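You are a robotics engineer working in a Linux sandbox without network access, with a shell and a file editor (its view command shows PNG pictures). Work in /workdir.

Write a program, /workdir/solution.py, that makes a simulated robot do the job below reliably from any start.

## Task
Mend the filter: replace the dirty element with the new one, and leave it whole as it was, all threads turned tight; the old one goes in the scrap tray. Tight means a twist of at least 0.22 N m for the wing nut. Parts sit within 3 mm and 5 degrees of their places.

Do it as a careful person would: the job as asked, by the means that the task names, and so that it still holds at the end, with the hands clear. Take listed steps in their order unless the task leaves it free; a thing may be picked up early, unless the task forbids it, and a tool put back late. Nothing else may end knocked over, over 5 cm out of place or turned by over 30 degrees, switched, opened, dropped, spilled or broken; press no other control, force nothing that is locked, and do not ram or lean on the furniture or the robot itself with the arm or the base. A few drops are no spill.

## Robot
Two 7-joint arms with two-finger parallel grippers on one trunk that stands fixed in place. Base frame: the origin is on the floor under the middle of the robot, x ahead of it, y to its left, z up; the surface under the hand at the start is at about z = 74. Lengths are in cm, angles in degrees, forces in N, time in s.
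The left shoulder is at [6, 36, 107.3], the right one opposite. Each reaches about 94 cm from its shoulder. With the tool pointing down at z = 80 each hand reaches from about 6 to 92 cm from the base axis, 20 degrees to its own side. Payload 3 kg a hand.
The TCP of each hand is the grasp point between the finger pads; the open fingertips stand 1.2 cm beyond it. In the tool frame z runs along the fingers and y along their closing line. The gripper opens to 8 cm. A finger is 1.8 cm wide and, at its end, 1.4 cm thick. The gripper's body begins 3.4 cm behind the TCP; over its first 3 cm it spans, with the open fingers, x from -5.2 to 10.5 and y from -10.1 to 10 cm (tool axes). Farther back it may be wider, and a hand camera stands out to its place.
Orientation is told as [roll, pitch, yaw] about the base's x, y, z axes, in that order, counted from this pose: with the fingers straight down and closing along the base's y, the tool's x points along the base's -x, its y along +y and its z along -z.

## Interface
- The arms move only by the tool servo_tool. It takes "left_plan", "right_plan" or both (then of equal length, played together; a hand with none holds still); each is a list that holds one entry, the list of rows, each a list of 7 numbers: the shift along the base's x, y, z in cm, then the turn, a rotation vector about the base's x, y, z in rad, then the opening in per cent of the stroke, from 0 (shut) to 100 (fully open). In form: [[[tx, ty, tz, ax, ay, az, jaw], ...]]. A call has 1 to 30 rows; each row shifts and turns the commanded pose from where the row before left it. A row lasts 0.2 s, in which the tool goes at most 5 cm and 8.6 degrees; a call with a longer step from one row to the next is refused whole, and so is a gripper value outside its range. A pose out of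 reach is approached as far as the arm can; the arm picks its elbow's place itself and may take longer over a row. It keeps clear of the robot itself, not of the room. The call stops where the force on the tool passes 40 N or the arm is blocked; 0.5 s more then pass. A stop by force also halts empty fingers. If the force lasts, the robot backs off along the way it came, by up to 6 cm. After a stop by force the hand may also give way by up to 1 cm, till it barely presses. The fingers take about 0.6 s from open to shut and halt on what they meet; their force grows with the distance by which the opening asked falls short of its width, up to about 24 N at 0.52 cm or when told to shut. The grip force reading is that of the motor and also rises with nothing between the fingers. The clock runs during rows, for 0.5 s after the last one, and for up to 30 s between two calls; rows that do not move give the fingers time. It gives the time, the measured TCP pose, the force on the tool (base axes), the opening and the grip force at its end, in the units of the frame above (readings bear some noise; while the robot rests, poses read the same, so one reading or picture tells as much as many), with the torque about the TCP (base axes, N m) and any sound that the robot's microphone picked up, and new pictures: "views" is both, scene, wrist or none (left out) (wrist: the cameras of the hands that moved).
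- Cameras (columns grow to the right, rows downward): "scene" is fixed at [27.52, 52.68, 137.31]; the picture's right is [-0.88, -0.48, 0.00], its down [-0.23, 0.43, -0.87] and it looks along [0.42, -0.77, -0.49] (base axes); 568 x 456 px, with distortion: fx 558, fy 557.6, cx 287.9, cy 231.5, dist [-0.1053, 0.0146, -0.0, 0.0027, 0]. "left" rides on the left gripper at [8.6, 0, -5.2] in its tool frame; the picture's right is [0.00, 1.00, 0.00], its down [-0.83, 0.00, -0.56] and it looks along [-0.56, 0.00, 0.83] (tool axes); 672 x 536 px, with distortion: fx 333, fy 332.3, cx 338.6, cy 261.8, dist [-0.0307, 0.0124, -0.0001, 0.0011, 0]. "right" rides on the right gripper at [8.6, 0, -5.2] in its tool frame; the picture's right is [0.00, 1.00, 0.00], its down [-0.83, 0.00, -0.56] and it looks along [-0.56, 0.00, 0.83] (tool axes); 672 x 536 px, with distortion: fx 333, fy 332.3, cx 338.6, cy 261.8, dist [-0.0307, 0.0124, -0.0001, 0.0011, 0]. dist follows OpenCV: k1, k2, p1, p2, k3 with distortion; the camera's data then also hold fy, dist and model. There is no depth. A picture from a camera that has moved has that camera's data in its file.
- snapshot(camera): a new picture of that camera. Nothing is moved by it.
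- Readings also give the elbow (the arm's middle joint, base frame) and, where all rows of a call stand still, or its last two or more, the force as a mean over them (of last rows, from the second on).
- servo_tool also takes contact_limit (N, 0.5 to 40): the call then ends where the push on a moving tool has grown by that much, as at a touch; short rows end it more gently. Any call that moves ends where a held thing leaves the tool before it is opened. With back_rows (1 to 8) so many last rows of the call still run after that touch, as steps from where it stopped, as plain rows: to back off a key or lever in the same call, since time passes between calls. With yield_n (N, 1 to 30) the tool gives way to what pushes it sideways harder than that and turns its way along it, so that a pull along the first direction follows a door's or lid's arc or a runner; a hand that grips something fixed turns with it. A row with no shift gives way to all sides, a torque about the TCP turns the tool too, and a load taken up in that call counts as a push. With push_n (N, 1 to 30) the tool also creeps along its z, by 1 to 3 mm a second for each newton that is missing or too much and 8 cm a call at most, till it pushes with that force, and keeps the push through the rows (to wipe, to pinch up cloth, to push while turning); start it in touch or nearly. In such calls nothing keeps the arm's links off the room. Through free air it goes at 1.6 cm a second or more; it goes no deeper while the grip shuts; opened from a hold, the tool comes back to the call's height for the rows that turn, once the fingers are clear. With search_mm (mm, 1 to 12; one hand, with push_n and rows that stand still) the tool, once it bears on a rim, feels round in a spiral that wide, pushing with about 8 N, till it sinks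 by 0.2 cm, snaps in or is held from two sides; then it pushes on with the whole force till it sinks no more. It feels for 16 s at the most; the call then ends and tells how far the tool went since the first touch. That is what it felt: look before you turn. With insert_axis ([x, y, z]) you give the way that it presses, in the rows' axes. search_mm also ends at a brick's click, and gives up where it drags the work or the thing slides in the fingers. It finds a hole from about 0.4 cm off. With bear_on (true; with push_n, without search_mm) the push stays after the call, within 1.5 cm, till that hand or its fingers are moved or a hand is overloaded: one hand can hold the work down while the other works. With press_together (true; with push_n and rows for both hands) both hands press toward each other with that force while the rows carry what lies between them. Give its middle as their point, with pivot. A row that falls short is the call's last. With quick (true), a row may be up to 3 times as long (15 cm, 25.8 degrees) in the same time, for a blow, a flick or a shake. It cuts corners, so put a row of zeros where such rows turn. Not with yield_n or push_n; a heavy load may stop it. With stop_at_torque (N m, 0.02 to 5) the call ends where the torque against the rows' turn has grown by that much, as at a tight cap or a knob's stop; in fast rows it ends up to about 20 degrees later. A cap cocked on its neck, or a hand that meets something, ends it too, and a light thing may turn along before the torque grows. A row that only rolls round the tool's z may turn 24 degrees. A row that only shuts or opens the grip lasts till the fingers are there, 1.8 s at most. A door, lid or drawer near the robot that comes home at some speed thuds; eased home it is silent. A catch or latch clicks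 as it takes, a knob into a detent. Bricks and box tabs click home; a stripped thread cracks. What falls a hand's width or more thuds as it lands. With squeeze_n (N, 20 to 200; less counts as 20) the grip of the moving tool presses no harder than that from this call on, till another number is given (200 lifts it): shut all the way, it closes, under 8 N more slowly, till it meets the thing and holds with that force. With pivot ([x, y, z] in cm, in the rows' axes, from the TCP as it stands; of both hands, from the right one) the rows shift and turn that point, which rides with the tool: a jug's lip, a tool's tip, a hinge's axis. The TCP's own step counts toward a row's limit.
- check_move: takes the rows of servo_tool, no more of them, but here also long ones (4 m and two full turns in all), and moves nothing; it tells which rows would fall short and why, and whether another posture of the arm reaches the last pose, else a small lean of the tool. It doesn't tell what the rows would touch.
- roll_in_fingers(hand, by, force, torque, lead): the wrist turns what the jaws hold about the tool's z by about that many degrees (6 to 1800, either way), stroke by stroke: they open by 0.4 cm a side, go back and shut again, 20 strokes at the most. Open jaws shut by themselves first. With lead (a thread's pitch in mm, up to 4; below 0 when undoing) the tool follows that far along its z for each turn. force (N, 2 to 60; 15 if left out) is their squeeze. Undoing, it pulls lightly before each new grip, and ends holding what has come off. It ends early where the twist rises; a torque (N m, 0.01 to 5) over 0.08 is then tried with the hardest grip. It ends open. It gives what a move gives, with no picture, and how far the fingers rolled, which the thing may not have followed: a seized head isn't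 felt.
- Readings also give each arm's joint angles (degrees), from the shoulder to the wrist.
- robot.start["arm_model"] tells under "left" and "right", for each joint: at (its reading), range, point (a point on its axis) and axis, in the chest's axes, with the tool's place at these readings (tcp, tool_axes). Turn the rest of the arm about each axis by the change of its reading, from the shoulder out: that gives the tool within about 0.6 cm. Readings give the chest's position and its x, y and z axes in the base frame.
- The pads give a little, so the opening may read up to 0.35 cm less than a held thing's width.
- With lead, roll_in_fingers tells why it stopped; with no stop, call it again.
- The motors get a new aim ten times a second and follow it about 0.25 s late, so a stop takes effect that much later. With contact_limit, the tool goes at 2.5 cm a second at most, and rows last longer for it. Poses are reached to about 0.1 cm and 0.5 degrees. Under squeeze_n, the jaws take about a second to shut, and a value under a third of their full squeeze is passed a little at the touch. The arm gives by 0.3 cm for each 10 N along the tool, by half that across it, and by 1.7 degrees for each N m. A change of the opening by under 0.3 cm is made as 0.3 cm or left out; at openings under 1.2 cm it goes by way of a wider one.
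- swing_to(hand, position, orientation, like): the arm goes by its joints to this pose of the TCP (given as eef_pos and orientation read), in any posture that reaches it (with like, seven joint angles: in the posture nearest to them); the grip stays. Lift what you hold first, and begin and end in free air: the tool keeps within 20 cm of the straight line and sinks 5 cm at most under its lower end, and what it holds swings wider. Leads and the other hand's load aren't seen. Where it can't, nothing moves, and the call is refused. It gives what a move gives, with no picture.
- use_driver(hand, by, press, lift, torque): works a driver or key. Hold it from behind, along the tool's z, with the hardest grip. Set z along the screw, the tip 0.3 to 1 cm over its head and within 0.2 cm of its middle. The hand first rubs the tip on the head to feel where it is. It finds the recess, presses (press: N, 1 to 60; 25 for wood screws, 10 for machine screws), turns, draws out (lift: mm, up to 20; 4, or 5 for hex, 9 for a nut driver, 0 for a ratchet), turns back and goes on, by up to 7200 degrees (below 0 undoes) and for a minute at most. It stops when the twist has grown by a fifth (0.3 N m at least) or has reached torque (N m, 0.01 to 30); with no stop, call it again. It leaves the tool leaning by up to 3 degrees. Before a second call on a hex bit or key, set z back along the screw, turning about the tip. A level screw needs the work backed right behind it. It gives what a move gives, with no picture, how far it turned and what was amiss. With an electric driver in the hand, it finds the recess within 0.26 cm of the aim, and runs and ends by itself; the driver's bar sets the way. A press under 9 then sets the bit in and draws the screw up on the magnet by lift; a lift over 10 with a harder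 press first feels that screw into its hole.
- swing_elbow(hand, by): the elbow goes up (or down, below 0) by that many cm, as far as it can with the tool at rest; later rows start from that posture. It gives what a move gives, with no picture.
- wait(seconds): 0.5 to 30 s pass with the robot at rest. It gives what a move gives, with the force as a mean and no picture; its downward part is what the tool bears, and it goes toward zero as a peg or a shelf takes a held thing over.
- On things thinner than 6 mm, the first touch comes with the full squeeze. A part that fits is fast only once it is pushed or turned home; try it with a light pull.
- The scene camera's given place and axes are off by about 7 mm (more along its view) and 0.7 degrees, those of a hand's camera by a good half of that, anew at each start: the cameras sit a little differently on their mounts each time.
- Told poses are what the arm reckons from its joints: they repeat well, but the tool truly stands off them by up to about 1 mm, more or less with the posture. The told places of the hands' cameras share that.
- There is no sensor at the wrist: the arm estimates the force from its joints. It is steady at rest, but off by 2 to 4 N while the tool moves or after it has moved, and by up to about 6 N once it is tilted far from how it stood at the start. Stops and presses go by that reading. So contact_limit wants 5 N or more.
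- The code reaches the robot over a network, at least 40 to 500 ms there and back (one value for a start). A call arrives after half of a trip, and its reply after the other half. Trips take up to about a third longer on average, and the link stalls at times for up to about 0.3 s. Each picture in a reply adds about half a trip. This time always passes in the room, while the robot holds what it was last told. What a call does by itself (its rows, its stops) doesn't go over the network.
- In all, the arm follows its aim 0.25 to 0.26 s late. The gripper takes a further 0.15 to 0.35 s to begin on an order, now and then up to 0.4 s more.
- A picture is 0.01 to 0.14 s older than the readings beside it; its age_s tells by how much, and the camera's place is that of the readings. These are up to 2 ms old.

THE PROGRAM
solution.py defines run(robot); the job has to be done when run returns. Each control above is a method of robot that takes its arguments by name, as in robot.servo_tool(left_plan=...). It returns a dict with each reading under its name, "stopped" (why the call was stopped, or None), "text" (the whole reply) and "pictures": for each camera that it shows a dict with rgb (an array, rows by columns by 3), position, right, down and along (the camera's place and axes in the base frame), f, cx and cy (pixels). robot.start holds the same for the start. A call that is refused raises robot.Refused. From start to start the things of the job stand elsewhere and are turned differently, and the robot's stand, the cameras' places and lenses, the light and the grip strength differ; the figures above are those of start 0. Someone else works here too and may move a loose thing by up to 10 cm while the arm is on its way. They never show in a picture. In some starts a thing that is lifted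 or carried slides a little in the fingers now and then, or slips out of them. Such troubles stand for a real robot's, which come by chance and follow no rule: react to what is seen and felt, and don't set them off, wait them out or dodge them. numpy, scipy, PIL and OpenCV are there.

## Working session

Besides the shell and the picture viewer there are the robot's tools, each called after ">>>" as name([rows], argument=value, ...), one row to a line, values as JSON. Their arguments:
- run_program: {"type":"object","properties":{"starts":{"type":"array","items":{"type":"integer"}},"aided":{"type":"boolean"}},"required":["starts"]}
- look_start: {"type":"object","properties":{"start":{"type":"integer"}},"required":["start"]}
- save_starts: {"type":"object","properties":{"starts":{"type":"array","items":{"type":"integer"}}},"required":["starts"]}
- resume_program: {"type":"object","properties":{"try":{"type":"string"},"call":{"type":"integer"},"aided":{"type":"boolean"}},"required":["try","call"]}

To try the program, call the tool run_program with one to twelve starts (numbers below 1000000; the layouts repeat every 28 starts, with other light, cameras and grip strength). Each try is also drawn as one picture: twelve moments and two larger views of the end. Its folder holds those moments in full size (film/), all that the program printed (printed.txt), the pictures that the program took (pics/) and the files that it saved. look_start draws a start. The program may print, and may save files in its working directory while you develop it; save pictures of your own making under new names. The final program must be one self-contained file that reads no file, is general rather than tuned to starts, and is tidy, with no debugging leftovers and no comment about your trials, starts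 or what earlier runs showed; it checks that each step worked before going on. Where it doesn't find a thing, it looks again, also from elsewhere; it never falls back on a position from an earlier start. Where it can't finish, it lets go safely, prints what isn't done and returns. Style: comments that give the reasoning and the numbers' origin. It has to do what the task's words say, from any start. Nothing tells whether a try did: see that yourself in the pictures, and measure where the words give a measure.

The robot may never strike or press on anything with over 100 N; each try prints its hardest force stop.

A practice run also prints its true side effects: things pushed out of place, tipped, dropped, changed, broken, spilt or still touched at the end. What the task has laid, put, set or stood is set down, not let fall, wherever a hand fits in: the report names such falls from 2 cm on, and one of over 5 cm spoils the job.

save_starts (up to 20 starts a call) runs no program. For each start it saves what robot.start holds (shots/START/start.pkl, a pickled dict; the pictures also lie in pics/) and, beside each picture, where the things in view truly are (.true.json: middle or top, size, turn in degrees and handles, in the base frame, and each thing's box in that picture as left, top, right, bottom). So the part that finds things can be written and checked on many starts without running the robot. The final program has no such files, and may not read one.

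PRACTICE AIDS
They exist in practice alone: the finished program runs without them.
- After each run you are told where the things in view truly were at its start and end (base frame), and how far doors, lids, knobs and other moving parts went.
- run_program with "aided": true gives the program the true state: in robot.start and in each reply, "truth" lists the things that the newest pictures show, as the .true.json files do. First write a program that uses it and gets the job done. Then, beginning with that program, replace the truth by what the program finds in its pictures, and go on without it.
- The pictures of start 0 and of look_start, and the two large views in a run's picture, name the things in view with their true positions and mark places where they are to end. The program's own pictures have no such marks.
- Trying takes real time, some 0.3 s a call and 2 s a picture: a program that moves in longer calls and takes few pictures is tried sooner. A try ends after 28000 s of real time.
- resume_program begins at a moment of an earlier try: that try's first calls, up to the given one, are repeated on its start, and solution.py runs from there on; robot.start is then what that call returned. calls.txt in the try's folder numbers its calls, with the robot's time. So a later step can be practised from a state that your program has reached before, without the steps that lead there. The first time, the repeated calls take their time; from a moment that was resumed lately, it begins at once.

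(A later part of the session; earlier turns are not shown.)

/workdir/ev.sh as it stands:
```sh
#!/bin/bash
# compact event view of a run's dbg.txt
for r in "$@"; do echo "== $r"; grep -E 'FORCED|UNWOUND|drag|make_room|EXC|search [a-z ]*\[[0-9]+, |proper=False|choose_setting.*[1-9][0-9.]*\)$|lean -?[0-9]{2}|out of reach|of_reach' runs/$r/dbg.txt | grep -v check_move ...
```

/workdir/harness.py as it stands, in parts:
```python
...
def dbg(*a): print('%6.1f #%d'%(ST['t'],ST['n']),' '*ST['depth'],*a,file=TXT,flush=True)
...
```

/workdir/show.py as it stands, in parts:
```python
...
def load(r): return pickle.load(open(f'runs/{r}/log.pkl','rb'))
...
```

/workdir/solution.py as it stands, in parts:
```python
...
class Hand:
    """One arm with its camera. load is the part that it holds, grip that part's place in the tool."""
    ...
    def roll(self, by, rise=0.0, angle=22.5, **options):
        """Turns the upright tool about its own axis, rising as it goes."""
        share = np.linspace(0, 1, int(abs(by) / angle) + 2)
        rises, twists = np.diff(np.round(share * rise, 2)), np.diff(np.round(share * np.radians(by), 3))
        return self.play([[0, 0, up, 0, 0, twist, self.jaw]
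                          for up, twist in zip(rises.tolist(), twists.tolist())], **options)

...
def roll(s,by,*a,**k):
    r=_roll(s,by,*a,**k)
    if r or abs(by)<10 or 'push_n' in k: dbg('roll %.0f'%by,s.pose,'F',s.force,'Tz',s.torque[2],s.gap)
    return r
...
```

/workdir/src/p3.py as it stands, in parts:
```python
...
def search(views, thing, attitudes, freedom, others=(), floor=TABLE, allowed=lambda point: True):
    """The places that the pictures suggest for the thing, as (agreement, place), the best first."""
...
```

```bash
cd /workdir && ./ev.sh 025_start0 025_start5 025_start12 025_start6 025_start11 025_start14 | cut -c1-170; tail -n 70 runs/025_start14/dbg.txt | head -52 | sed -E 's/ +/ /g' | cut -c1-300
```

```text
== 025_start0
#63 FORCED fault ['set_aside', 'fetch', 'unscrew', 'regrip', 'set_opening']
#63 EXC unscrew test pic 11 ag 0.8 [ 72.0 -10.0 90.2 -23.6 0.1 ] 1.7
#86 search nut [17, 18, 19] [] 
#89 >unwind UNWOUND [-14.9 -27.5 -16.2 141. -8.1 65.7 -25.8]
#102 search nut [22, 23, 24] [] 
#121 search nut [29, 30, 31] [] 
== 025_start5
#37 FORCED fault ['set_aside', 'fetch', 'unscrew', 'stroke', 'roll', 'roll']
#37 EXC unscrew test pic 11 ag 0.7 [57.0 10. 89.9 18.3 0. ] 1.7
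#59 search nut [17, 18, 19] [] 
#70 search nut [21, 22, 23] [] 
#75 >unwind UNWOUND [ -9.6 -28.3 -20.9 140.8 -10.5 66.3 -24.1]
#89 FORCED fault ['take_stock', 'locate', 'inspect', 'look_from', 'travel', 'move']
#89 EXC inspect test pic 29 ag 0.0 [ 54.9 28.7 93.5 -43.1 -0.3 ] 7.9
#105 search nut [32, 33, 34] [0.0] [57.2 2.1 75.8] tilt 118.8 hz 121 T 0 yaw -162.0
#121 search nut [38, 39, 40] [] 
#132 search nut [42, 43, 44] [] 
#137 >unwind UNWOUND [ -9.5 -28.2 -20.9 140.7 -10.7 66.4 -23.9]
#153 search nut [49, 50, 51] [] 
#165 search nut [53, 54, 55] [] 
#171 >unwind UNWOUND [ 1.6 -30.8 -30.4 140.6 -16.3 67.6 -18.6]
== 025_start12
#63 FORCED fault ['set_aside', 'fetch', 'unscrew', 'regrip', 'roll', 'roll']
#63 EXC unscrew test pic 11 ag 0.7 [ 56.9 -5.1 90.2 -14.1 -0.2 ] 5.9
#83 search nut [16, 17, 18] [] 
#95 search nut [20, 21, 22] [] 
#98 >unwind UNWOUND [ 1.7 -30.7 -30.6 140.4 -16.2 67.6 -19.2]
#108 search nut [24, 25, 26] [] 
#113 >unwind UNWOUND [ -9.7 -28.1 -20.8 140.7 -10.6 66.4 -24. ]
#121 search nut [28, 29, 30] [] 
#131 search nut [31, 32, 33] [] 
#145 FORCED fault ['take_stock', 'locate', 'inspect', 'look_from', 'travel', 'move']
#145 EXC inspect test pic 38 ag 0.0 [ 30.1 -53.7 93.4 -106.3 0.2 ] 7.9
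#165 search nut [43, 44, 45] [] 
#168 >unwind UNWOUND [ -9.8 -28.4 -20.7 141. -10.7 66.1 -23.8]
#179 search nut [47, 48, 49] [] 
#191 search nut [51, 52, 53] [] 
#196 FORCED fault ['take_stock', 'locate', 'inspect', 'look_from', 'travel', 'move']
#196 EXC inspect test pic 54 ag 0.0 [ 26.0 -58.3 85.8 -118.2 0.2 ] 7.9
#220 search nut [60, 61, 62] [] 
#223 >unwind UNWOUND [ 1.5 -30.7 -30.4 140.6 -16.6 67.4 -18.7]
#233 search nut [64, 65, 66] [] 
#238 >unwind UNWOUND [ -9.7 -28.3 -20.9 140.8 -10.5 66.2 -24. ]
#246 search nut [68, 69, 70] [] 
#265 search nut [75, 76, 77] [] 
== 025_start6
#169 EXC thread_on the bowl slipped pic 27 ag 0.7 [51.7 5.7 87.4 85.1 0.3 ] 0.0
#181 search bowl [29, 30, 31] [0.8] [44.5 0.9 74.0] tilt 0.3 hz -161 T 0 yaw -83.0
#202 FORCED fault ['assemble', 'thread_on', 'let_go', 'set_opening']
#202 EXC thread_on test pic 37 ag 0.9 [56.9 -5.1 88.2 76.3 -0.1 ] 5.3
#229 FORCED fault ['assemble', 'thread_on', 'let_go', 'set_opening']
#229 EXC thread_on test pic 43 ag 0.9 [56.9 -5.0 92.1 76.3 0.1 ] 8.0
#278 FORCED fault ['close', 'tighten', 'pick', 'take', 'travel', 'move']
#278 EXC take test pic 54 ag 0.8 [57.0 -4.9 90.5 80.4 -0.2 ] 7.9
#300 EXC check_grip the nut has slid pic 59 ag 0.0 [56.9 -5.0 92.3 76.6 -0. ] 3.2
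#305 EXC check_grip the nut has slid pic 60 ag 0.0 [55.0 12.9 78.9 90. -0.1 ] 3.2
#324 search nut [62, 63, 64] [0.8] [55.6 13.9 74. ] tilt 0.2 hz -75 T 0 yaw -170.0
#413 FORCED fault ['review', 'take_stock', 'look_from', 'travel', 'move']
== 025_start11
#29 FORCED fault ['set_aside', 'fetch', 'pick', 'take', 'lower']
#29 EXC lower test pic 10 ag 0.7 [ 56.8 0.1 89.7 -89.6 -0.2 ] 4.2
#103 EXC set_down the nut slipped pic 14 ag 0.7 [ 49.6 6.5 86.6 -63.2 -0.3 ] 0.0
#117 search nut [16, 17, 18] [0.8] [46.8 17.4 74.9] tilt 88.7 hz -143 T 90 yaw -53.0
#123 take nut ([ 45.4, 16.4 , 75.5, 37.0, -25. ]), width=4.8
#130 >choose_setting (array([40.9, 0.0, 74. ]), -90.8, 15.0)
#132 EXC set_down the nut slipped pic 21 ag 0.5 [ 41.0 0.4 81.7 -84.7 0.1 ] 0.7
#146 search nut [23, 24, 25] [0.6] [49.4 -4.3 74.2] tilt 11.4 hz -160 T 12 yaw -172.0
#152 take nut ([ 49.0, -4.4, 75.9, 19.6, -10. ]), width=4.8
#197 FORCED fault ['set_aside', 'fetch', 'pick', 'take', 'lower']
#197 EXC lower test pic 35 ag 0.7 [ 56.8 -0.0 88.1 -80.4 0.2 ] 5.4
#205 >unwind UNWOUND [ 1.4 -30.9 -30.5 140.6 -16.2 67.5 -19.2]
#221 FORCED fault ['set_aside', 'set_down', 'travel', 'move']
#221 EXC set_down test pic 40 ag 0.5 [ 61.0 28.0 85.0 -53.1 0.1 ] 2.9
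#239 FORCED fault ['take_stock', 'look_from', 'travel', 'move']
#264 FORCED fault ['assemble', 'fetch', 'pick', 'take', 'travel', 'move']
#264 EXC take test pic 49 ag 0.7 [ 51.8 -22.9 94.0 -96.9 0.1 ] 7.9
== 025_start14
#95 FORCED fault ['set_aside', 'set_down', 'let_go', 'set_opening']
#95 EXC set_down test pic 12 ag 0.7 [ 55.9 5.1 80.3 -77.1 -0.1 ] 7.9
#122 FORCED fault ['set_aside', 'set_down', 'let_go', 'set_opening']
#122 EXC set_down test pic 18 ag 0.9 [ 72.0 31.0 83.7 -49.4 -0.2 ] 5.3
#138 FORCED fault ['scrap', 'fetch', 'pick', 'take', 'aim', 'move']
#138 EXC take test pic 23 ag 0.7 [ 71.9 5.1 88.0 -70.3 0. ] 7.7
#216 FORCED fault ['assemble', 'fetch', 'pick', 'take', 'travel', 'move']
#216 EXC take test pic 39 ag 0.7 [ 72.1 31.1 84.3 -54.3 -0.2 ] 7.9
#272 FORCED fault ['close', 'tighten', 'pick', 'take', 'lower']
#272 EXC lower test pic 52 ag 0.7 [ 72.0 5. 90.4 -70.1 0.1 ] 4.1
#300 !! servo_tool left hand out of reach, approached as far as the arm can: row 8 (row 8: joint 7 at its end (1 is at the shoulder); short by 0.0 cm and 6.0 de
#301 EXC unscrew the fingers missed the nut pic 56 ag 0.7 [72.4 7.0 90.4 96.3 -0.3 ] 0.7
#304 !! servo_tool left hand out of reach, approached as far as the arm can: row 1 (row 1: joint 7 at its end (1 is at the shoulder); short by 0.8 cm and 0.0 de
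#307 !! servo_tool left hand out of reach, approached as far as the arm can: row 1 (row 1: joint 7 at its end (1 is at the shoulder); short by 3.5 cm and 6.0 de
#310 !! servo_tool left hand out of reach, approached as far as the arm can: row 1 (row 1: joint 7 at its end (1 is at the shoulder); short by 0.9 cm and 0.0 de
#312 !! servo_tool left hand out of reach, approached as far as the arm can: row 1 (row 1: joint 7 at its end (1 is at the shoulder); short by 3.7 cm and 6.0 de
#315 !! servo_tool left hand out of reach, approached as far as the arm can: row 1 (row 1: joint 7 at its end (1 is at the shoulder); short by 1.1 cm and 0.0 de
#317 !! servo_tool left hand out of reach, approached as far as the arm can: row 1 (row 1: joint 7 at its end (1 is at the shoulder); short by 3.5 cm and 6.0 de
#320 !! servo_tool left hand out of reach, approached as far as the arm can: row 1 (row 1: joint 7 at its end (1 is at the shoulder); short by 1.5 cm and 0.0 de
#322 !! servo_tool left hand out of reach, approached as far as the arm can: row 1 (row 1: joint 7 at its end (1 is at the shoulder); short by 2.8 cm and 5.0 de
#325 !! servo_tool left hand out of reach, approached as far as the arm can: row 1 (row 1: joint 7 at its end (1 is at the shoulder); short by 2.1 cm and 0.0 de
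#327 !! servo_tool left hand out of reach, approached as far as the arm can: row 1 (row 1: joint 7 at its end (1 is at the shoulder); short by 3.8 cm and 6.0 de
#330 !! servo_tool left hand out of reach, approached as far as the arm can: row 1 (row 1: joint 7 at its end (1 is at the shoulder); short by 2.1 cm and 0.0 de
#332 !! servo_tool left hand out of reach, approached as far as the arm can: row 1 (row 1: joint 7 at its end (1 is at the shoulder); short by 3.8 cm and 6.0 de
#335 !! servo_tool left hand out of reach, approached as far as the arm can: row 1 (row 1: joint 7 at its end (1 is at the shoulder); short by 2.1 cm and 0.0 de
#339 !! servo_tool left hand out of reach, approached as far as the arm can: row 1 (row 1: joint 7 at its end (1 is at the shoulder); short by 2.1 cm and 0.0 de
#341 !! servo_tool left hand out of reach, approached as far as the arm can: row 1 (row 1: joint 7 at its end (1 is at the shoulder); short by 3.8 cm and 6.0 de
 434.5 #289 >take left gap 1.77 [ 72.06 5.03 90.5 -70.1 0.2 ] F [ 1. 1.8 -0.7]
 434.5 #289 unscrew
 436.1 #290 !! servo_tool stops so far: 1, the hardest at 48 N | stopped in row 4 (left hand): the force on the tool passed its limit at 48 N (the readings are from after the stop); the commanded pose is now the measured one
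 436.1 #290 roll 90 [72.97 4.86 90.92 15.6 -0.5 ] F [0.6 1.4 2.1] Tz 0.02 3.08
 436.9 #291 !! servo_tool stops so far: 1, the hardest at 48 N
 436.9 #291 roll 0 [72.96 4.86 91.11 15.1 -0.5 ] F [0.4 0.7 0. ] Tz 0.03 3.08
 437.6 #292 !! servo_tool stops so far: 1, the hardest at 48 N
 437.6 #292 roll 0 [73. 4.86 90.9 15.1 -0.6 ] F [0.6 1.5 4.5] Tz 0.07 3.08
 439.0 #293 !! servo_tool stops so far: 1, the hardest at 48 N
 441.4 #294 !! servo_tool stops so far: 1, the hardest at 48 N
 443.2 #295 !! servo_tool stops so far: 1, the hardest at 48 N
 444.8 #296 !! servo_tool stops so far: 2, the hardest at 54 N | stopped in row 4 (left hand): the force on the tool passed its limit at 54 N (the readings are from after the stop); the commanded pose is now the measured one
 444.8 #296 roll 185 [ 72.65 6.73 90.51 -108.9 0.2 ] F [-7.3 7.2 1.7] Tz -0.21 0.45
 445.5 #297 !! servo_tool stops so far: 2, the hardest at 54 N
 445.5 #297 roll 0 [ 72.61 6.75 90.51 -108.7 0.2 ] F [-5. 6.3 -4.6] Tz -0.15 0.45
 446.3 #298 !! servo_tool stops so far: 2, the hardest at 54 N
 446.3 #298 roll 0 [ 72.61 6.75 90.51 -108.8 0.2 ] F [-6.8 7.7 2. ] Tz -0.19 0.45
 448.2 #299 !! servo_tool stops so far: 2, the hardest at 54 N
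 451.7 #300 !! servo_tool left hand out of reach, approached as far as the arm can: row 8 (row 8: joint 7 at its end (1 is at the shoulder); short by 0.0 cm and 6.0 degrees) | stops so far: 2, the hardest at 54 N
 451.7 #300 roll -180 [72.8 6.59 90.52 97. 0.2 ] F [-0.2 2.3 -0.8] Tz 0.01 6.0
 453.5 #301 !! servo_tool stops so far: 2, the hardest at 54 N
 453.5 #301 EXC unscrew the fingers missed the wing nut pic 56 ag 0.73 [72.41 7.06 90.45 96.3 -0.3 ] 0.78
 453.5 #301 recover
 456.0 #302 !! wait stops so far: 2, the hardest at 54 N
 458.6 #303 !! servo_tool stops so far: 2, the hardest at 54 N
 459.4 #304 !! servo_tool left hand out of reach, approached as far as the arm can: row 1 (row 1: joint 7 at its end (1 is at the shoulder); short by 0.8 cm and 0.0 degrees) | stops so far: 2, the hardest at 54 N
 460.9 #305 !! servo_tool stops so far: 2, the hardest at 54 N
 461.9 #306 !! servo_tool stops so far: 2, the hardest at 54 N
 462.7 #307 !! servo_tool left hand out of reach, approached as far as the arm can: row 1 (row 1: joint 7 at its end (1 is at the shoulder); short by 3.5 cm and 6.0 degrees) | stops so far: 2, the hardest at 54 N
 462.7 #307 recover
 465.2 #308 !! wait stops so far: 2, the hardest at 54 N
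 466.2 #309 !! servo_tool stops so far: 2, the hardest at 54 N
 466.9 #310 !! servo_tool left hand out of reach, approached as far as the arm can: row 1 (row 1: joint 7 at its end (1 is at the shoulder); short by 0.9 cm and 0.0 degrees) | stops so far: 2, the hardest at 54 N
 467.9 #311 !! servo_tool stops so far: 2, the hardest at 54 N
 468.9 #312 !! servo_tool left hand out of reach, approached as far as the arm can: row 1 (row 1: joint 7 at its end (1 is at the shoulder); short by 3.7 cm and 6.0 degrees) | stops so far: 2, the hardest at 54 N
 468.9 #312 recover
 471.4 #313 !! wait stops so far: 2, the hardest at 54 N
 472.4 #314 !! servo_tool stops so far: 2, the hardest at 54 N
 473.1 #315 !! servo_tool left hand out of reach, approached as far as the arm can: row 1 (row 1: joint 7 at its end (1 is at the shoulder); short by 1.1 cm and 0.0 degrees) | stops so far: 2, the hardest at 54 N
 474.1 #316 !! servo_tool stops so far: 2, the hardest at 54 N
 475.1 #317 !! servo_tool left hand out of reach, approached as far as the arm can: row 1 (row 1: joint 7 at its end (1 is at the shoulder); short by 3.5 cm and 6.0 degrees) | stops so far: 2, the hardest at 54 N
 475.1 #317 recover
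 477.6 #318 !! wait stops so far: 2, the hardest at 54 N
 478.6 #319 !! servo_tool stops so far: 2, the hardest at 54 N
 479.3 #320 !! servo_tool left hand out of reach, approached as far as the arm can: row 1 (row 1: joint 7 at its end (1 is at the shoulder); short by 1.5 cm and 0.0 degrees) | stops so far: 2, the hardest at 54 N
 480.3 #321 !! servo_tool stops so far: 2, the hardest at 54 N
 481.4 #322 !! servo_tool left hand out of reach, approached as far as the arm can: row 1 (row 1: joint 7 at its end (1 is at the shoulder); short by 2.8 cm and 5.0 degrees) | stops so far: 2, the hardest at 54 N
 481.4 #322 recover
 484.0 #323 !! wait stops so far: 2, the hardest at 54 N
 484.9 #324 !! servo_tool stops so far: 2, the hardest at 54 N
 485.7 #325 !! servo_tool left hand out of reach, approached as far as the arm can: row 1 (row 1: joint 7 at its end (1 is at the shoulder); short by 2.1 cm and 0.0 degrees) | stops so far: 2, the hardest at 54 N
 486.6 #326 !! servo_tool stops so far: 2, the hardest at 54 N
```

```bash
cd /workdir && for r in 025_start6 025_start2 025_start3 025_start8 025_start9 025_start11 025_start14 024_start1 024_start4 024_start7; do echo == $r; grep -A8 -E "  unscrew" runs/$r/dbg.txt | grep -E "roll|unscrew|check_grip" | sed -E 's/ +/ /g' | cut -c1-120; done; sed -n '/#272 /,/#290 /p' runs/025_start14/dbg.txt | sed -E 's/ +/ /g' | cut -c1-170
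```

```text
== 025_start6
 46.7 #32 unscrew
 129.4 #74 roll 0 [ 56.95 -4.97 90.38 166.7 -0.2 ] F [ 0.4 2.9 -9.6] Tz 0.14 1.78
 130.2 #75 roll 0 [ 56.95 -4.96 90.38 166.7 -0.2 ] F [-2.3 1.1 -0.5] Tz 0.13 1.78
 138.7 #80 roll 0 [ 56.95 -5.01 90.45 166.5 -0.1 ] F [ 1. 1.6 -9. ] Tz 0.04 1.78
 139.5 #81 roll 0 [ 56.95 -5. 90.45 166.5 -0.1 ] F [-2. -0.3 0.3] Tz 0.04 1.78
 148.8 #86 roll 0 [ 57.09 -5.05 90.88 166.7 0.2 ] F [ 1. -0.6 0. ] Tz 0.0 1.77
 155.1 #90 >check_grip pic 12 ag 0.90 lean -0.1 grip [-0.04 -0.01 1.57] gap 1.78 ERR [ 0.06 0.1 -0.09] true tilt 1 yaw -
 423.8 #295 unscrew
 426.0 #297 roll 0 [ 57.01 -5.05 91.09 166.2 0.2 ] F [-0.8 0.1 -0.1] Tz 0.07 3.21
 429.8 #300 EXC check_grip the wing nut has slid pic 59 ag 0.04 [56.95 -5.04 92.38 76.6 -0. ] 3.2
 437.4 #305 EXC check_grip the wing nut has slid pic 60 ag 0.00 [55.03 12.99 78.92 90. -0.1 ] 3.2
== 025_start2
 64.6 #46 unscrew
 148.4 #88 roll 0 [ 56.95 -5.05 90.39 166.2 0.1 ] F [ 0.9 3.8 -10. ] Tz -0.03 1.76
 149.2 #89 roll 0 [ 56.95 -5.05 90.39 166.2 0.1 ] F [-2. 1.7 -1.1] Tz -0.02 1.76
 158.3 #94 roll 0 [ 56.98 -5.06 90.55 166.4 0.2 ] F [ 1.5 4. -7.7] Tz 0.04 1.76
 159.2 #95 roll 0 [ 56.98 -5.06 90.55 166.4 0.2 ] F [-1.3 2. 1. ] Tz 0.03 1.76
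 167.9 #100 roll 0 [ 57.08 -5.22 90.9 166.4 0.3 ] F [-0.8 -0.8 0. ] Tz -0.02 1.76
 174.2 #104 >check_grip pic 15 ag 0.88 lean -0.3 grip [-0.11 -0.06 1.64] gap 1.76 ERR [ 0.08 0.03 -0.09] true tilt 1 yaw
== 025_start3
 48.3 #31 unscrew
 134.4 #73 roll 0 [ 67.05 -5.07 90.46 162.1 0.1 ] F [ 5.6 3.3 -7.1] Tz -0.02 1.77
 135.2 #74 roll 0 [ 67.05 -5.07 90.48 162.1 0.1 ] F [ 3.2 1.6 -0.2] Tz -0.02 1.77
 144.1 #79 roll 0 [ 67.08 -5.08 90.46 162.2 0. ] F [ 5. 2.1 -8.3] Tz -0.04 1.77
 144.9 #80 roll 0 [ 67.08 -5.08 90.46 162.2 0. ] F [ 2.4 0.4 -0.6] Tz -0.04 1.77
 154.4 #85 roll 0 [ 67.01 -5.07 90.94 162. -0.1 ] F [-0.2 0.7 1.3] Tz -0.02 1.77
 159.1 #89 >check_grip pic 12 ag 0.79 lean -0.6 grip [-0.05 0.05 1.57] gap 1.77 ERR [-0. 0. -0.01] true tilt 0 yaw -95.0
== 025_start8
 71.8 #44 unscrew
 163.7 #86 roll 0 [71.95 10. 90.38 23.8 0.2 ] F [-1.3 -3. -8. ] Tz 0.12 1.78
 164.6 #87 roll 0 [71.95 9.99 90.4 23.8 0.1 ] F [-3.7 -2. -0.2] Tz 0.09 1.78
 174.4 #92 roll 0 [71.94 10.01 90.52 23.8 -0.2 ] F [-2.6 -1.7 -3.5] Tz -0.06 1.78
 175.4 #93 roll 0 [71.94 10. 90.52 23.7 -0.2 ] F [-4.4 -1.3 1.8] Tz -0.07 1.78
 185.9 #98 roll 0 [72.1 10.08 90.89 23.8 -0.1 ] F [-3.1 -1.1 -1. ] Tz 0.01 1.78
 192.4 #102 >check_grip pic 15 ag 0.83 lean -0.8 grip [-0.11 0.03 1.57] gap 1.78 ERR [ 0.05 -0.02 -0.07] true tilt 0 yaw
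== 025_start9
 73.6 #44 unscrew
 165.8 #86 roll 0 [52.01 5.03 90.46 11. 0.4 ] F [ 2.5 -3.6 -8.3] Tz 0.06 1.75
 166.8 #87 roll 0 [52.01 5.03 90.46 11. 0.3 ] F [-0.3 -1.4 1.1] Tz 0.07 1.75
 176.8 #92 roll 0 [51.97 5. 90.49 11.1 0.5 ] F [ 0.4 -4.7 -7.2] Tz 0.03 1.75
 177.7 #93 roll 0 [51.97 5. 90.49 11.1 0.5 ] F [-1.1 -0.9 -0.3] Tz 0.07 1.75
 187.5 #98 roll 0 [51.96 5.05 90.9 11.2 0.4 ] F [-0.4 -1. -0.6] Tz -0.03 1.75
 194.1 #102 >check_grip pic 15 ag 0.92 lean 0.3 grip [-0.05 -0.01 1.62] gap 1.75 ERR [ 0.01 -0.01 -0.05] true tilt 0 yaw
== 025_start11
 79.2 #46 unscrew
 173.2 #88 roll 0 [56.97 -0.02 90.5 9.7 -0.3 ] F [ 3.7 -5.2 -9.1] Tz -0.08 1.77
 174.2 #89 roll 0 [56.97 -0.02 90.5 9.7 -0.3 ] F [ 0.9 -2.8 -0.6] Tz -0.08 1.77
 184.2 #94 roll 0 [56.95 0.01 90.52 9.8 -0.3 ] F [ 3.9 -3.8 -8.5] Tz -0.05 1.77
 185.3 #95 roll 0 [56.95 0.01 90.52 9.9 -0.3 ] F [ 1.7 -2.1 -1.2] Tz -0.04 1.77
 195.5 #100 roll 0 [56.89 0.13 90.9 9.5 -0.2 ] F [-0.7 0.1 -1.4] Tz 0.06 1.77
== 025_start14
 45.8 #32 unscrew
 131.7 #74 roll 0 [72.05 5.06 90.45 20.4 0.1 ] F [ 6.2 -3.7 -5.7] Tz -0.11 1.75
 132.4 #75 roll 0 [72.05 5.06 90.45 20.4 0.1 ] F [ 4.3 -2.7 -0.6] Tz -0.12 1.75
 141.2 #80 roll 0 [72.05 5.08 90.46 20. -0.1 ] F [ 6.4 -4.3 -7.4] Tz 0.09 1.75
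 142.0 #81 roll 0 [72.05 5.07 90.46 20. -0.1 ] F [ 4.1 -3.3 -0.2] Tz 0.1 1.75
 150.8 #86 roll 0 [71.9 5.16 90.82 20. -0.2 ] F [-0.5 0.5 -1. ] Tz 0.0 1.75
 156.4 #90 >check_grip pic 12 ag 0.76 lean -1.4 grip [-0.07 -0.02 1.6 ] gap 1.75 ERR [-0.01 -0.02 -0.05] true tilt 0 yaw
 434.5 #289 unscrew
 436.1 #290 roll 90 [72.97 4.86 90.92 15.6 -0.5 ] F [0.6 1.4 2.1] Tz 0.02 3.08
 436.9 #291 roll 0 [72.96 4.86 91.11 15.1 -0.5 ] F [0.4 0.7 0. ] Tz 0.03 3.08
 437.6 #292 roll 0 [73. 4.86 90.9 15.1 -0.6 ] F [0.6 1.5 4.5] Tz 0.07 3.08
== 024_start1
 132.3 #60 unscrew
 226.7 #102 roll 0 [71.92 9.97 90.42 23.9 0. ] F [-1.6 1.5 -7. ] Tz -0.13 1.77
 227.8 #103 roll 0 [71.92 9.97 90.42 23.8 0. ] F [-4.3 2.8 0.8] Tz -0.13 1.77
 238.4 #108 roll 0 [71.89 9.94 90.51 23.7 -0.1 ] F [-1.4 2.4 -8.1] Tz 0.04 1.77
 239.4 #109 roll 0 [71.89 9.94 90.51 23.6 -0.1 ] F [-4.1 3.5 -0.1] Tz 0.03 1.77
 249.9 #114 roll 0 [71.9 9.93 90.85 23.1 -0.4 ] F [-0.5 -0.4 0.7] Tz -0.09 1.77
 256.6 #118 >check_grip pic 24 ag 0.87 lean 0.4 grip [-0.06 -0.01 1.63] gap 1.77 ERR [ 0.08 -0.05 -0.05] true tilt 0 yaw
== 024_start4
 113.1 #61 unscrew
 197.7 #103 roll 0 [ 67.03 -9.96 90.49 158.5 0.1 ] F [ 3.3 2.3 -5.9] Tz -0.07 1.78
 198.5 #104 roll 0 [ 67.03 -9.96 90.49 158.5 0.1 ] F [ 1.5 1.2 -0.1] Tz -0.07 1.78
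 207.2 #109 roll 0 [ 67.02 -9.97 90.53 158.3 -0.1 ] F [-0.2 3.3 -8.9] Tz -0.01 1.78
 208.0 #110 roll 0 [ 67.02 -9.97 90.53 158.2 0. ] F [-3.2 1.8 -0.9] Tz 0.01 1.78
 216.7 #115 roll 0 [ 66.98 -9.97 90.82 157.9 -0.3 ] F [-2.8 -1.1 -2.4] Tz -0.07 1.78
 222.6 #119 >check_grip pic 24 ag 0.84 lean -0.6 grip [-0.05 0. 1.49] gap 1.78 ERR [-0.03 0.02 -0.08] true tilt 0 yaw -1
== 024_start7
 135.2 #59 unscrew
 228.0 #101 roll 0 [62.02 5.02 90.43 16.3 0.1 ] F [ 2.1 -0.9 -9.2] Tz -0.14 1.74
 229.0 #102 roll 0 [62.02 5.01 90.43 16.3 0.1 ] F [-0.8 0.6 -1. ] Tz -0.14 1.74
 239.0 #107 roll 0 [61.99 4.99 90.46 16.2 0.1 ] F [ 1.9 -4.5 -9.5] Tz -0.13 1.74
 240.0 #108 roll 0 [61.99 4.99 90.46 16.2 0. ] F [-0.8 -3.1 -1.5] Tz -0.12 1.74
 250.5 #113 roll 0 [62.03 5.03 90.92 15.8 0. ] F [ 1.3 0.1 -0.9] Tz -0.16 1.74
 257.7 #117 >check_grip pic 22 ag 0.83 lean 0.4 grip [-0.11 0.05 1.62] gap 1.74 ERR [ 0.07 -0.04 -0.05] true tilt 0 yaw 
 417.6 #272 FORCED fault ['close', 'tighten', 'pick', 'take', 'lower']
 417.6 #272 EXC lower test pic 52 ag 0.76 [ 72.08 5. 90.43 -70.1 0.1 ] 4.17
 417.6 #272 recover
 425.9 #278 >confirm dirty element pic 53 ag 0.89 [ 67.05 -17.92 74.4 ] tilt 0.0 hx -19 hz 160 ERR [-0.05 -0.02 -0. ] true tilt 0 yaw -115.0
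 426.8 #280 >confirm scrap tray pic 54 ag 0.43 [ 67.07 -18.1 74. ] tilt 0.0 hx -0 hz -28 ERR [ 0.07 -0.1 -0. ] true tilt 0 yaw -90.0
 426.8 #280 fetch wing nut
 426.8 #281 take wing nut Grasp(pose=array([ 72.02, 4.95, 90.48, 289.61, 0. ]), width=1.8, proper=True)
 429.0 #283 >confirm wing nut pic 55 ag 0.75 [72.01 5. 88.93] tilt 0.2 hx 110 hz -153 ERR [ 0.01 -0. 0.03] true tilt 0 yaw -70.0
 432.0 #286 >lower free [ 72.01 5.01 90.49 -70. -0.4 ] over aim 0.01 F [-0.1 2.6 0.2]
 432.0 #287 >confirm wing nut pic 56 ag 0.73 [71.99 5.1 88.93] tilt 0.2 hx 110 hz -153 ERR [-0.01 0.1 0.03] true tilt 0 yaw -70.0
 434.5 #289 >take left gap 1.77 [ 72.06 5.03 90.5 -70.1 0.2 ] F [ 1. 1.8 -0.7]
 434.5 #289 unscrew
 436.1 #290 !! servo_tool stops so far: 1, the hardest at 48 N | stopped in row 4 (left hand): the force on the tool passed its limit at 48 N (the readings are from after
```

```bash
cd /workdir && grep -h "!!" runs/02[345]*/dbg.txt | sed -E 's/^ *[0-9.]+ #[0-9]+ +//; s/-?[0-9]+(\.[0-9]+)?/N/g' | cut -c1-230 | sort | uniq -c | sort -rn | head -14; python3 -c "
import pickle
s=pickle.load(open('shots/0/start.pkl','rb'))
for side in ('left','right'):
    m=s['arm_model'][side]; print(side, m.keys() if hasattr(m,'keys') else ''); 
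    for j in m['joints']: print(j)
" | cut -c1-150
```

```text
     27 !! check_move right hand would fall short: row N (row N: the arm is stretched; short by N cm and N degrees; no clear posture reaches the last pose from here; it does with the tool turned by [N, N, N] degrees about the base axes)
     26 !! servo_tool stops so far: N, the hardest at N N
     16 !! servo_tool left hand out of reach, approached as far as the arm can: row N (row N: joint N at its end (N is at the shoulder); short by N cm and N degrees) | stops so far: N, the hardest at N N
     15 !! servo_tool stopped in row N (left hand): the torque grew by the amount asked; the commanded pose is now the measured one
     11 !! servo_tool heard: thud
      8 !! wait stops so far: N, the hardest at N N
      6 !! servo_tool stopped in row N (right hand): the torque grew by the amount asked; the commanded pose is now the measured one
      6 !! check_move right hand would fall short: row N, N (row N: the arm is stretched; short by N cm and N degrees; no clear posture reaches the last pose from here)
      6 !! check_move left hand would fall short: row N (row N: the arm is stretched; short by N cm and N degrees; no clear posture reaches the last pose from here; it does with the tool turned by [N, N, N] degrees about the base axes)
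      4 !! servo_tool stopped in row N (left hand): the held thing left the tool; the commanded pose is now the measured one
      3 !! check_move left hand would fall short: row N, N (row N: the arm is stretched; short by N cm and N degrees; no clear posture reaches the last pose from here)
      2 !! servo_tool the left tool went since the first touch: [N, N, N] | stopped in row N (left hand): it sank and bears again, or is held from two sides; the commanded pose is now the measured one
      2 !! servo_tool stops so far: N, the hardest at N N | stopped in row N (left hand): the force on the tool passed its limit at N N (the readings are from after the stop); the commanded pose is now the measured one
      1 !! servo_tool the right tool went since the first touch: [N, N, N] | stopped in row N (right hand): it sank and bears again, or is held from two sides; the commanded pose is now the measured one
left dict_keys(['at', 'range', 'point', 'axis', 'slides', 'tcp', 'tool_axes'])Traceback (most recent call last):
  File "<string>", line 6, in <module>
    for j in m['joints']: print(j)
             ~^^^^^^^^^^
KeyError: 'joints'
```

```bash
cd /workdir && cat src/p[1-6].py > solution.py && cat >> solution.py <<'EOF'

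def run(robot):
    np.set_printoptions(precision=2,suppress=True)
    _n=Hand.note
    def note(s,r): _n(s,r); s.force=np.array(r[s.side+'_ft_force'])
    Hand.note=note
    h=Hand(robot,'left'); h.jaw=0
    def say(t,r): print(t,(r or '')[:30],h.pose,h.force,h.torque[2],h.gap)
    say('pull',h.roll(0,0.4))
    say('back',h.roll(0,-0.4))
    for i in range(4): say('ccw15',h.roll(15,0.005))
    say('pull',h.roll(0,0.4))
    say('ccw15',h.roll(15,0.005))
    say('pull',h.roll(0,0.2))
EOF
```

```text
(no output)
```

>>> resume_program(try="025_start14", call=289)

```text
start 14: the program ran to its end; ended at 441 s after 9 calls; force stops 0; side effects: of nut is still touched; picture: runs/026_start14/film.png
truly, at the start (base frame, cm): new element middle [64.9, 22.0, 77.6], turned -15.0 degrees; filter bowl middle [72.0, 5.0, 83.3], turned -90.0 degrees; wing nut middle [72.0, 5.0, 89.4], turned -90.0 degrees; scrap tray top [67.0, -18.0, 74.4], turned -90.0 degrees; scrap tray middle [67.0, -18.0, 75.7], turned -90.0 degrees
truly, at the end (base frame, cm): new element middle [72.0, 5.0, 82.0], turned -25.0 degrees; filter bowl middle [72.1, 5.0, 83.3], turned -96.0 degrees; wing nut middle [71.9, 5.0, 90.7], turned -30.0 degrees; dirty element middle [67.1, -17.9, 78.0], turned -115.0 degrees; scrap tray top [67.0, -18.0, 74.4], turned -90.0 degrees; leaflet middle [97.6, 5.3, 87.3], turned -73.0 degrees; scrap tray middle [67.0, -18.0, 75.7], turned -90.0 degrees
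pull  [ 72.01   4.97  90.86 -70.1    0.2 ] [ 0.6  2.1 -0.2] 0.06 1.77
back  [ 72.04   5.04  90.52 -70.1    0.3 ] [1.2 0.5 1.8] 0.06 1.77
ccw15  [ 72.05   5.04  90.52 -55.3    0.2 ] [0.3 0.9 0.6] 0.03 1.8
ccw15  [ 72.04   5.05  90.53 -40.3    0.1 ] [0.8 1.5 1.5] 0.01 1.77
ccw15  [ 72.03   5.05  90.52 -28.5    0.2 ] [-0.7  3.1 -0.4] -1.75 1.9
ccw15  [ 72.09   4.89  90.51 -15.6   -0.1 ] [ 5.3  1.4 -0.9] -3.13 2.85
pull  [ 72.03   5.05  90.97 -12.3   -0.  ] [ 0.5  2.4 -1. ] 0.07 1.8
ccw15  [72.02  5.08 90.92  5.    0.1 ] [ 0.4  0.7 -0.2] 0.14 1.8
pull  [72.04  5.07 91.1   4.9   0.1 ] [ 0.   1.6 -0.9] 0.08 1.8
```

```bash
cd /workdir && cat > /tmp/tw.py <<'EOF'
import pickle,glob,re,numpy as np
out=[]
for d in sorted(glob.glob('runs/0[12]*_start*')):
    try: t=open(d+'/dbg.txt').read()
    except: continue
    m=re.search(r'>take (\w+) gap \S+ \[([^\]]*)\][^\n]*\n[^\n]*unscrew\n((?:[^\n]*roll[^\n]*\n)+)(?:[^\n]*\n){1,3}?[^\n]*check_grip pic (\d+)[^\n]*gap (\S+) ERR[^\n]*yaw (\S+)',t)
    if not m: continue
    L=pickle.load(open(d+'/log.pkl','rb'))[int(m[4])]
    rolls=m[3].strip().split('\n'); last=[float(x) for x in re.search(r'\[([^\]]*)\]',rolls[-1])[1].split()]
    y0=float(m[2].split()[3]); first=last[3]-y0
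    tw=(float(m[6])-L['o'][2]+90)%180-90
    out.append((round(first),(len(rolls)+1)//2,round(tw),float(m[5])))
print(len(out)); print(sorted(out))
s=pickle.load(open('shots/0/start.pkl','rb'))
for side in ('left','right'):
    m=s['arm_model'][side]; print(m['range'],np.round(m['axis'],2).tolist())
EOF
python3 /tmp/tw.py
```

```text
43
[(67, 3, 4, 1.77), (68, 3, 3, 1.78), (68, 3, 4, 1.78), (68, 3, 5, 1.78), (72, 3, 2, 1.8), (72, 3, 5, 1.77), (75, 3, -2, 1.78), (76, 3, -1, 1.76), (76, 3, 0, 1.75), (76, 3, 3, 1.78), (76, 3, 4, 1.75), (76, 3, 4, 1.77), (76, 3, 5, 1.78), (77, 3, 2, 1.77), (77, 3, 3, 1.76), (77, 3, 6, 1.75), (78, 3, -1, 1.79), (78, 3, 0, 1.77), (78, 3, 2, 1.77), (78, 3, 5, 1.76), (79, 3, 4, 1.77), (99, 3, 0, 1.79), (101, 3, 1, 1.75), (102, 3, 3, 1.75), (103, 3, -4, 1.77), (103, 3, -1, 1.75), (104, 3, -2, 1.75), (104, 3, 2, 1.76), (105, 3, 7, 1.77), (106, 3, 2, 1.74), (106, 3, 3, 1.74), (106, 3, 3, 1.78), (106, 3, 6, 1.78), (108, 3, -2, 1.77), (108, 3, 0, 1.76), (110, 3, 3, 1.75), (110, 3, 4, 1.75), (110, 3, 5, 1.75), (113, 3, 1, 1.77), (113, 3, 3, 1.75), (113, 3, 3, 1.76), (113, 3, 4, 1.78), (115, 3, 4, 1.78)]
[[-164.0, 164.0], [-99.0, 99.0], [-164.0, 164.0], [6.0, 174.0], [-164.0, 164.0], [-33.0, 179.0], [-209.0, 119.0]] [[0.0, 0.0, -1.0], [0.22, 0.98, 0.0], [-0.17, 0.04, -0.99], [0.29, 0.96, -0.01], [-0.92, 0.28, 0.28], [0.3, 0.96, -0.0], [-0.0, 0.0, 1.0]]
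[[-164.0, 164.0], [-99.0, 99.0], [-164.0, 164.0], [6.0, 174.0], [-164.0, 164.0], [-33.0, 179.0], [-209.0, 119.0]] [[0.0, 0.0, 1.0], [0.07, 1.0, 0.0], [-0.11, 0.01, 0.99], [0.05, 1.0, -0.0], [0.92, -0.05, -0.39], [0.05, 1.0, -0.0], [-0.0, -0.0, -1.0]]
```

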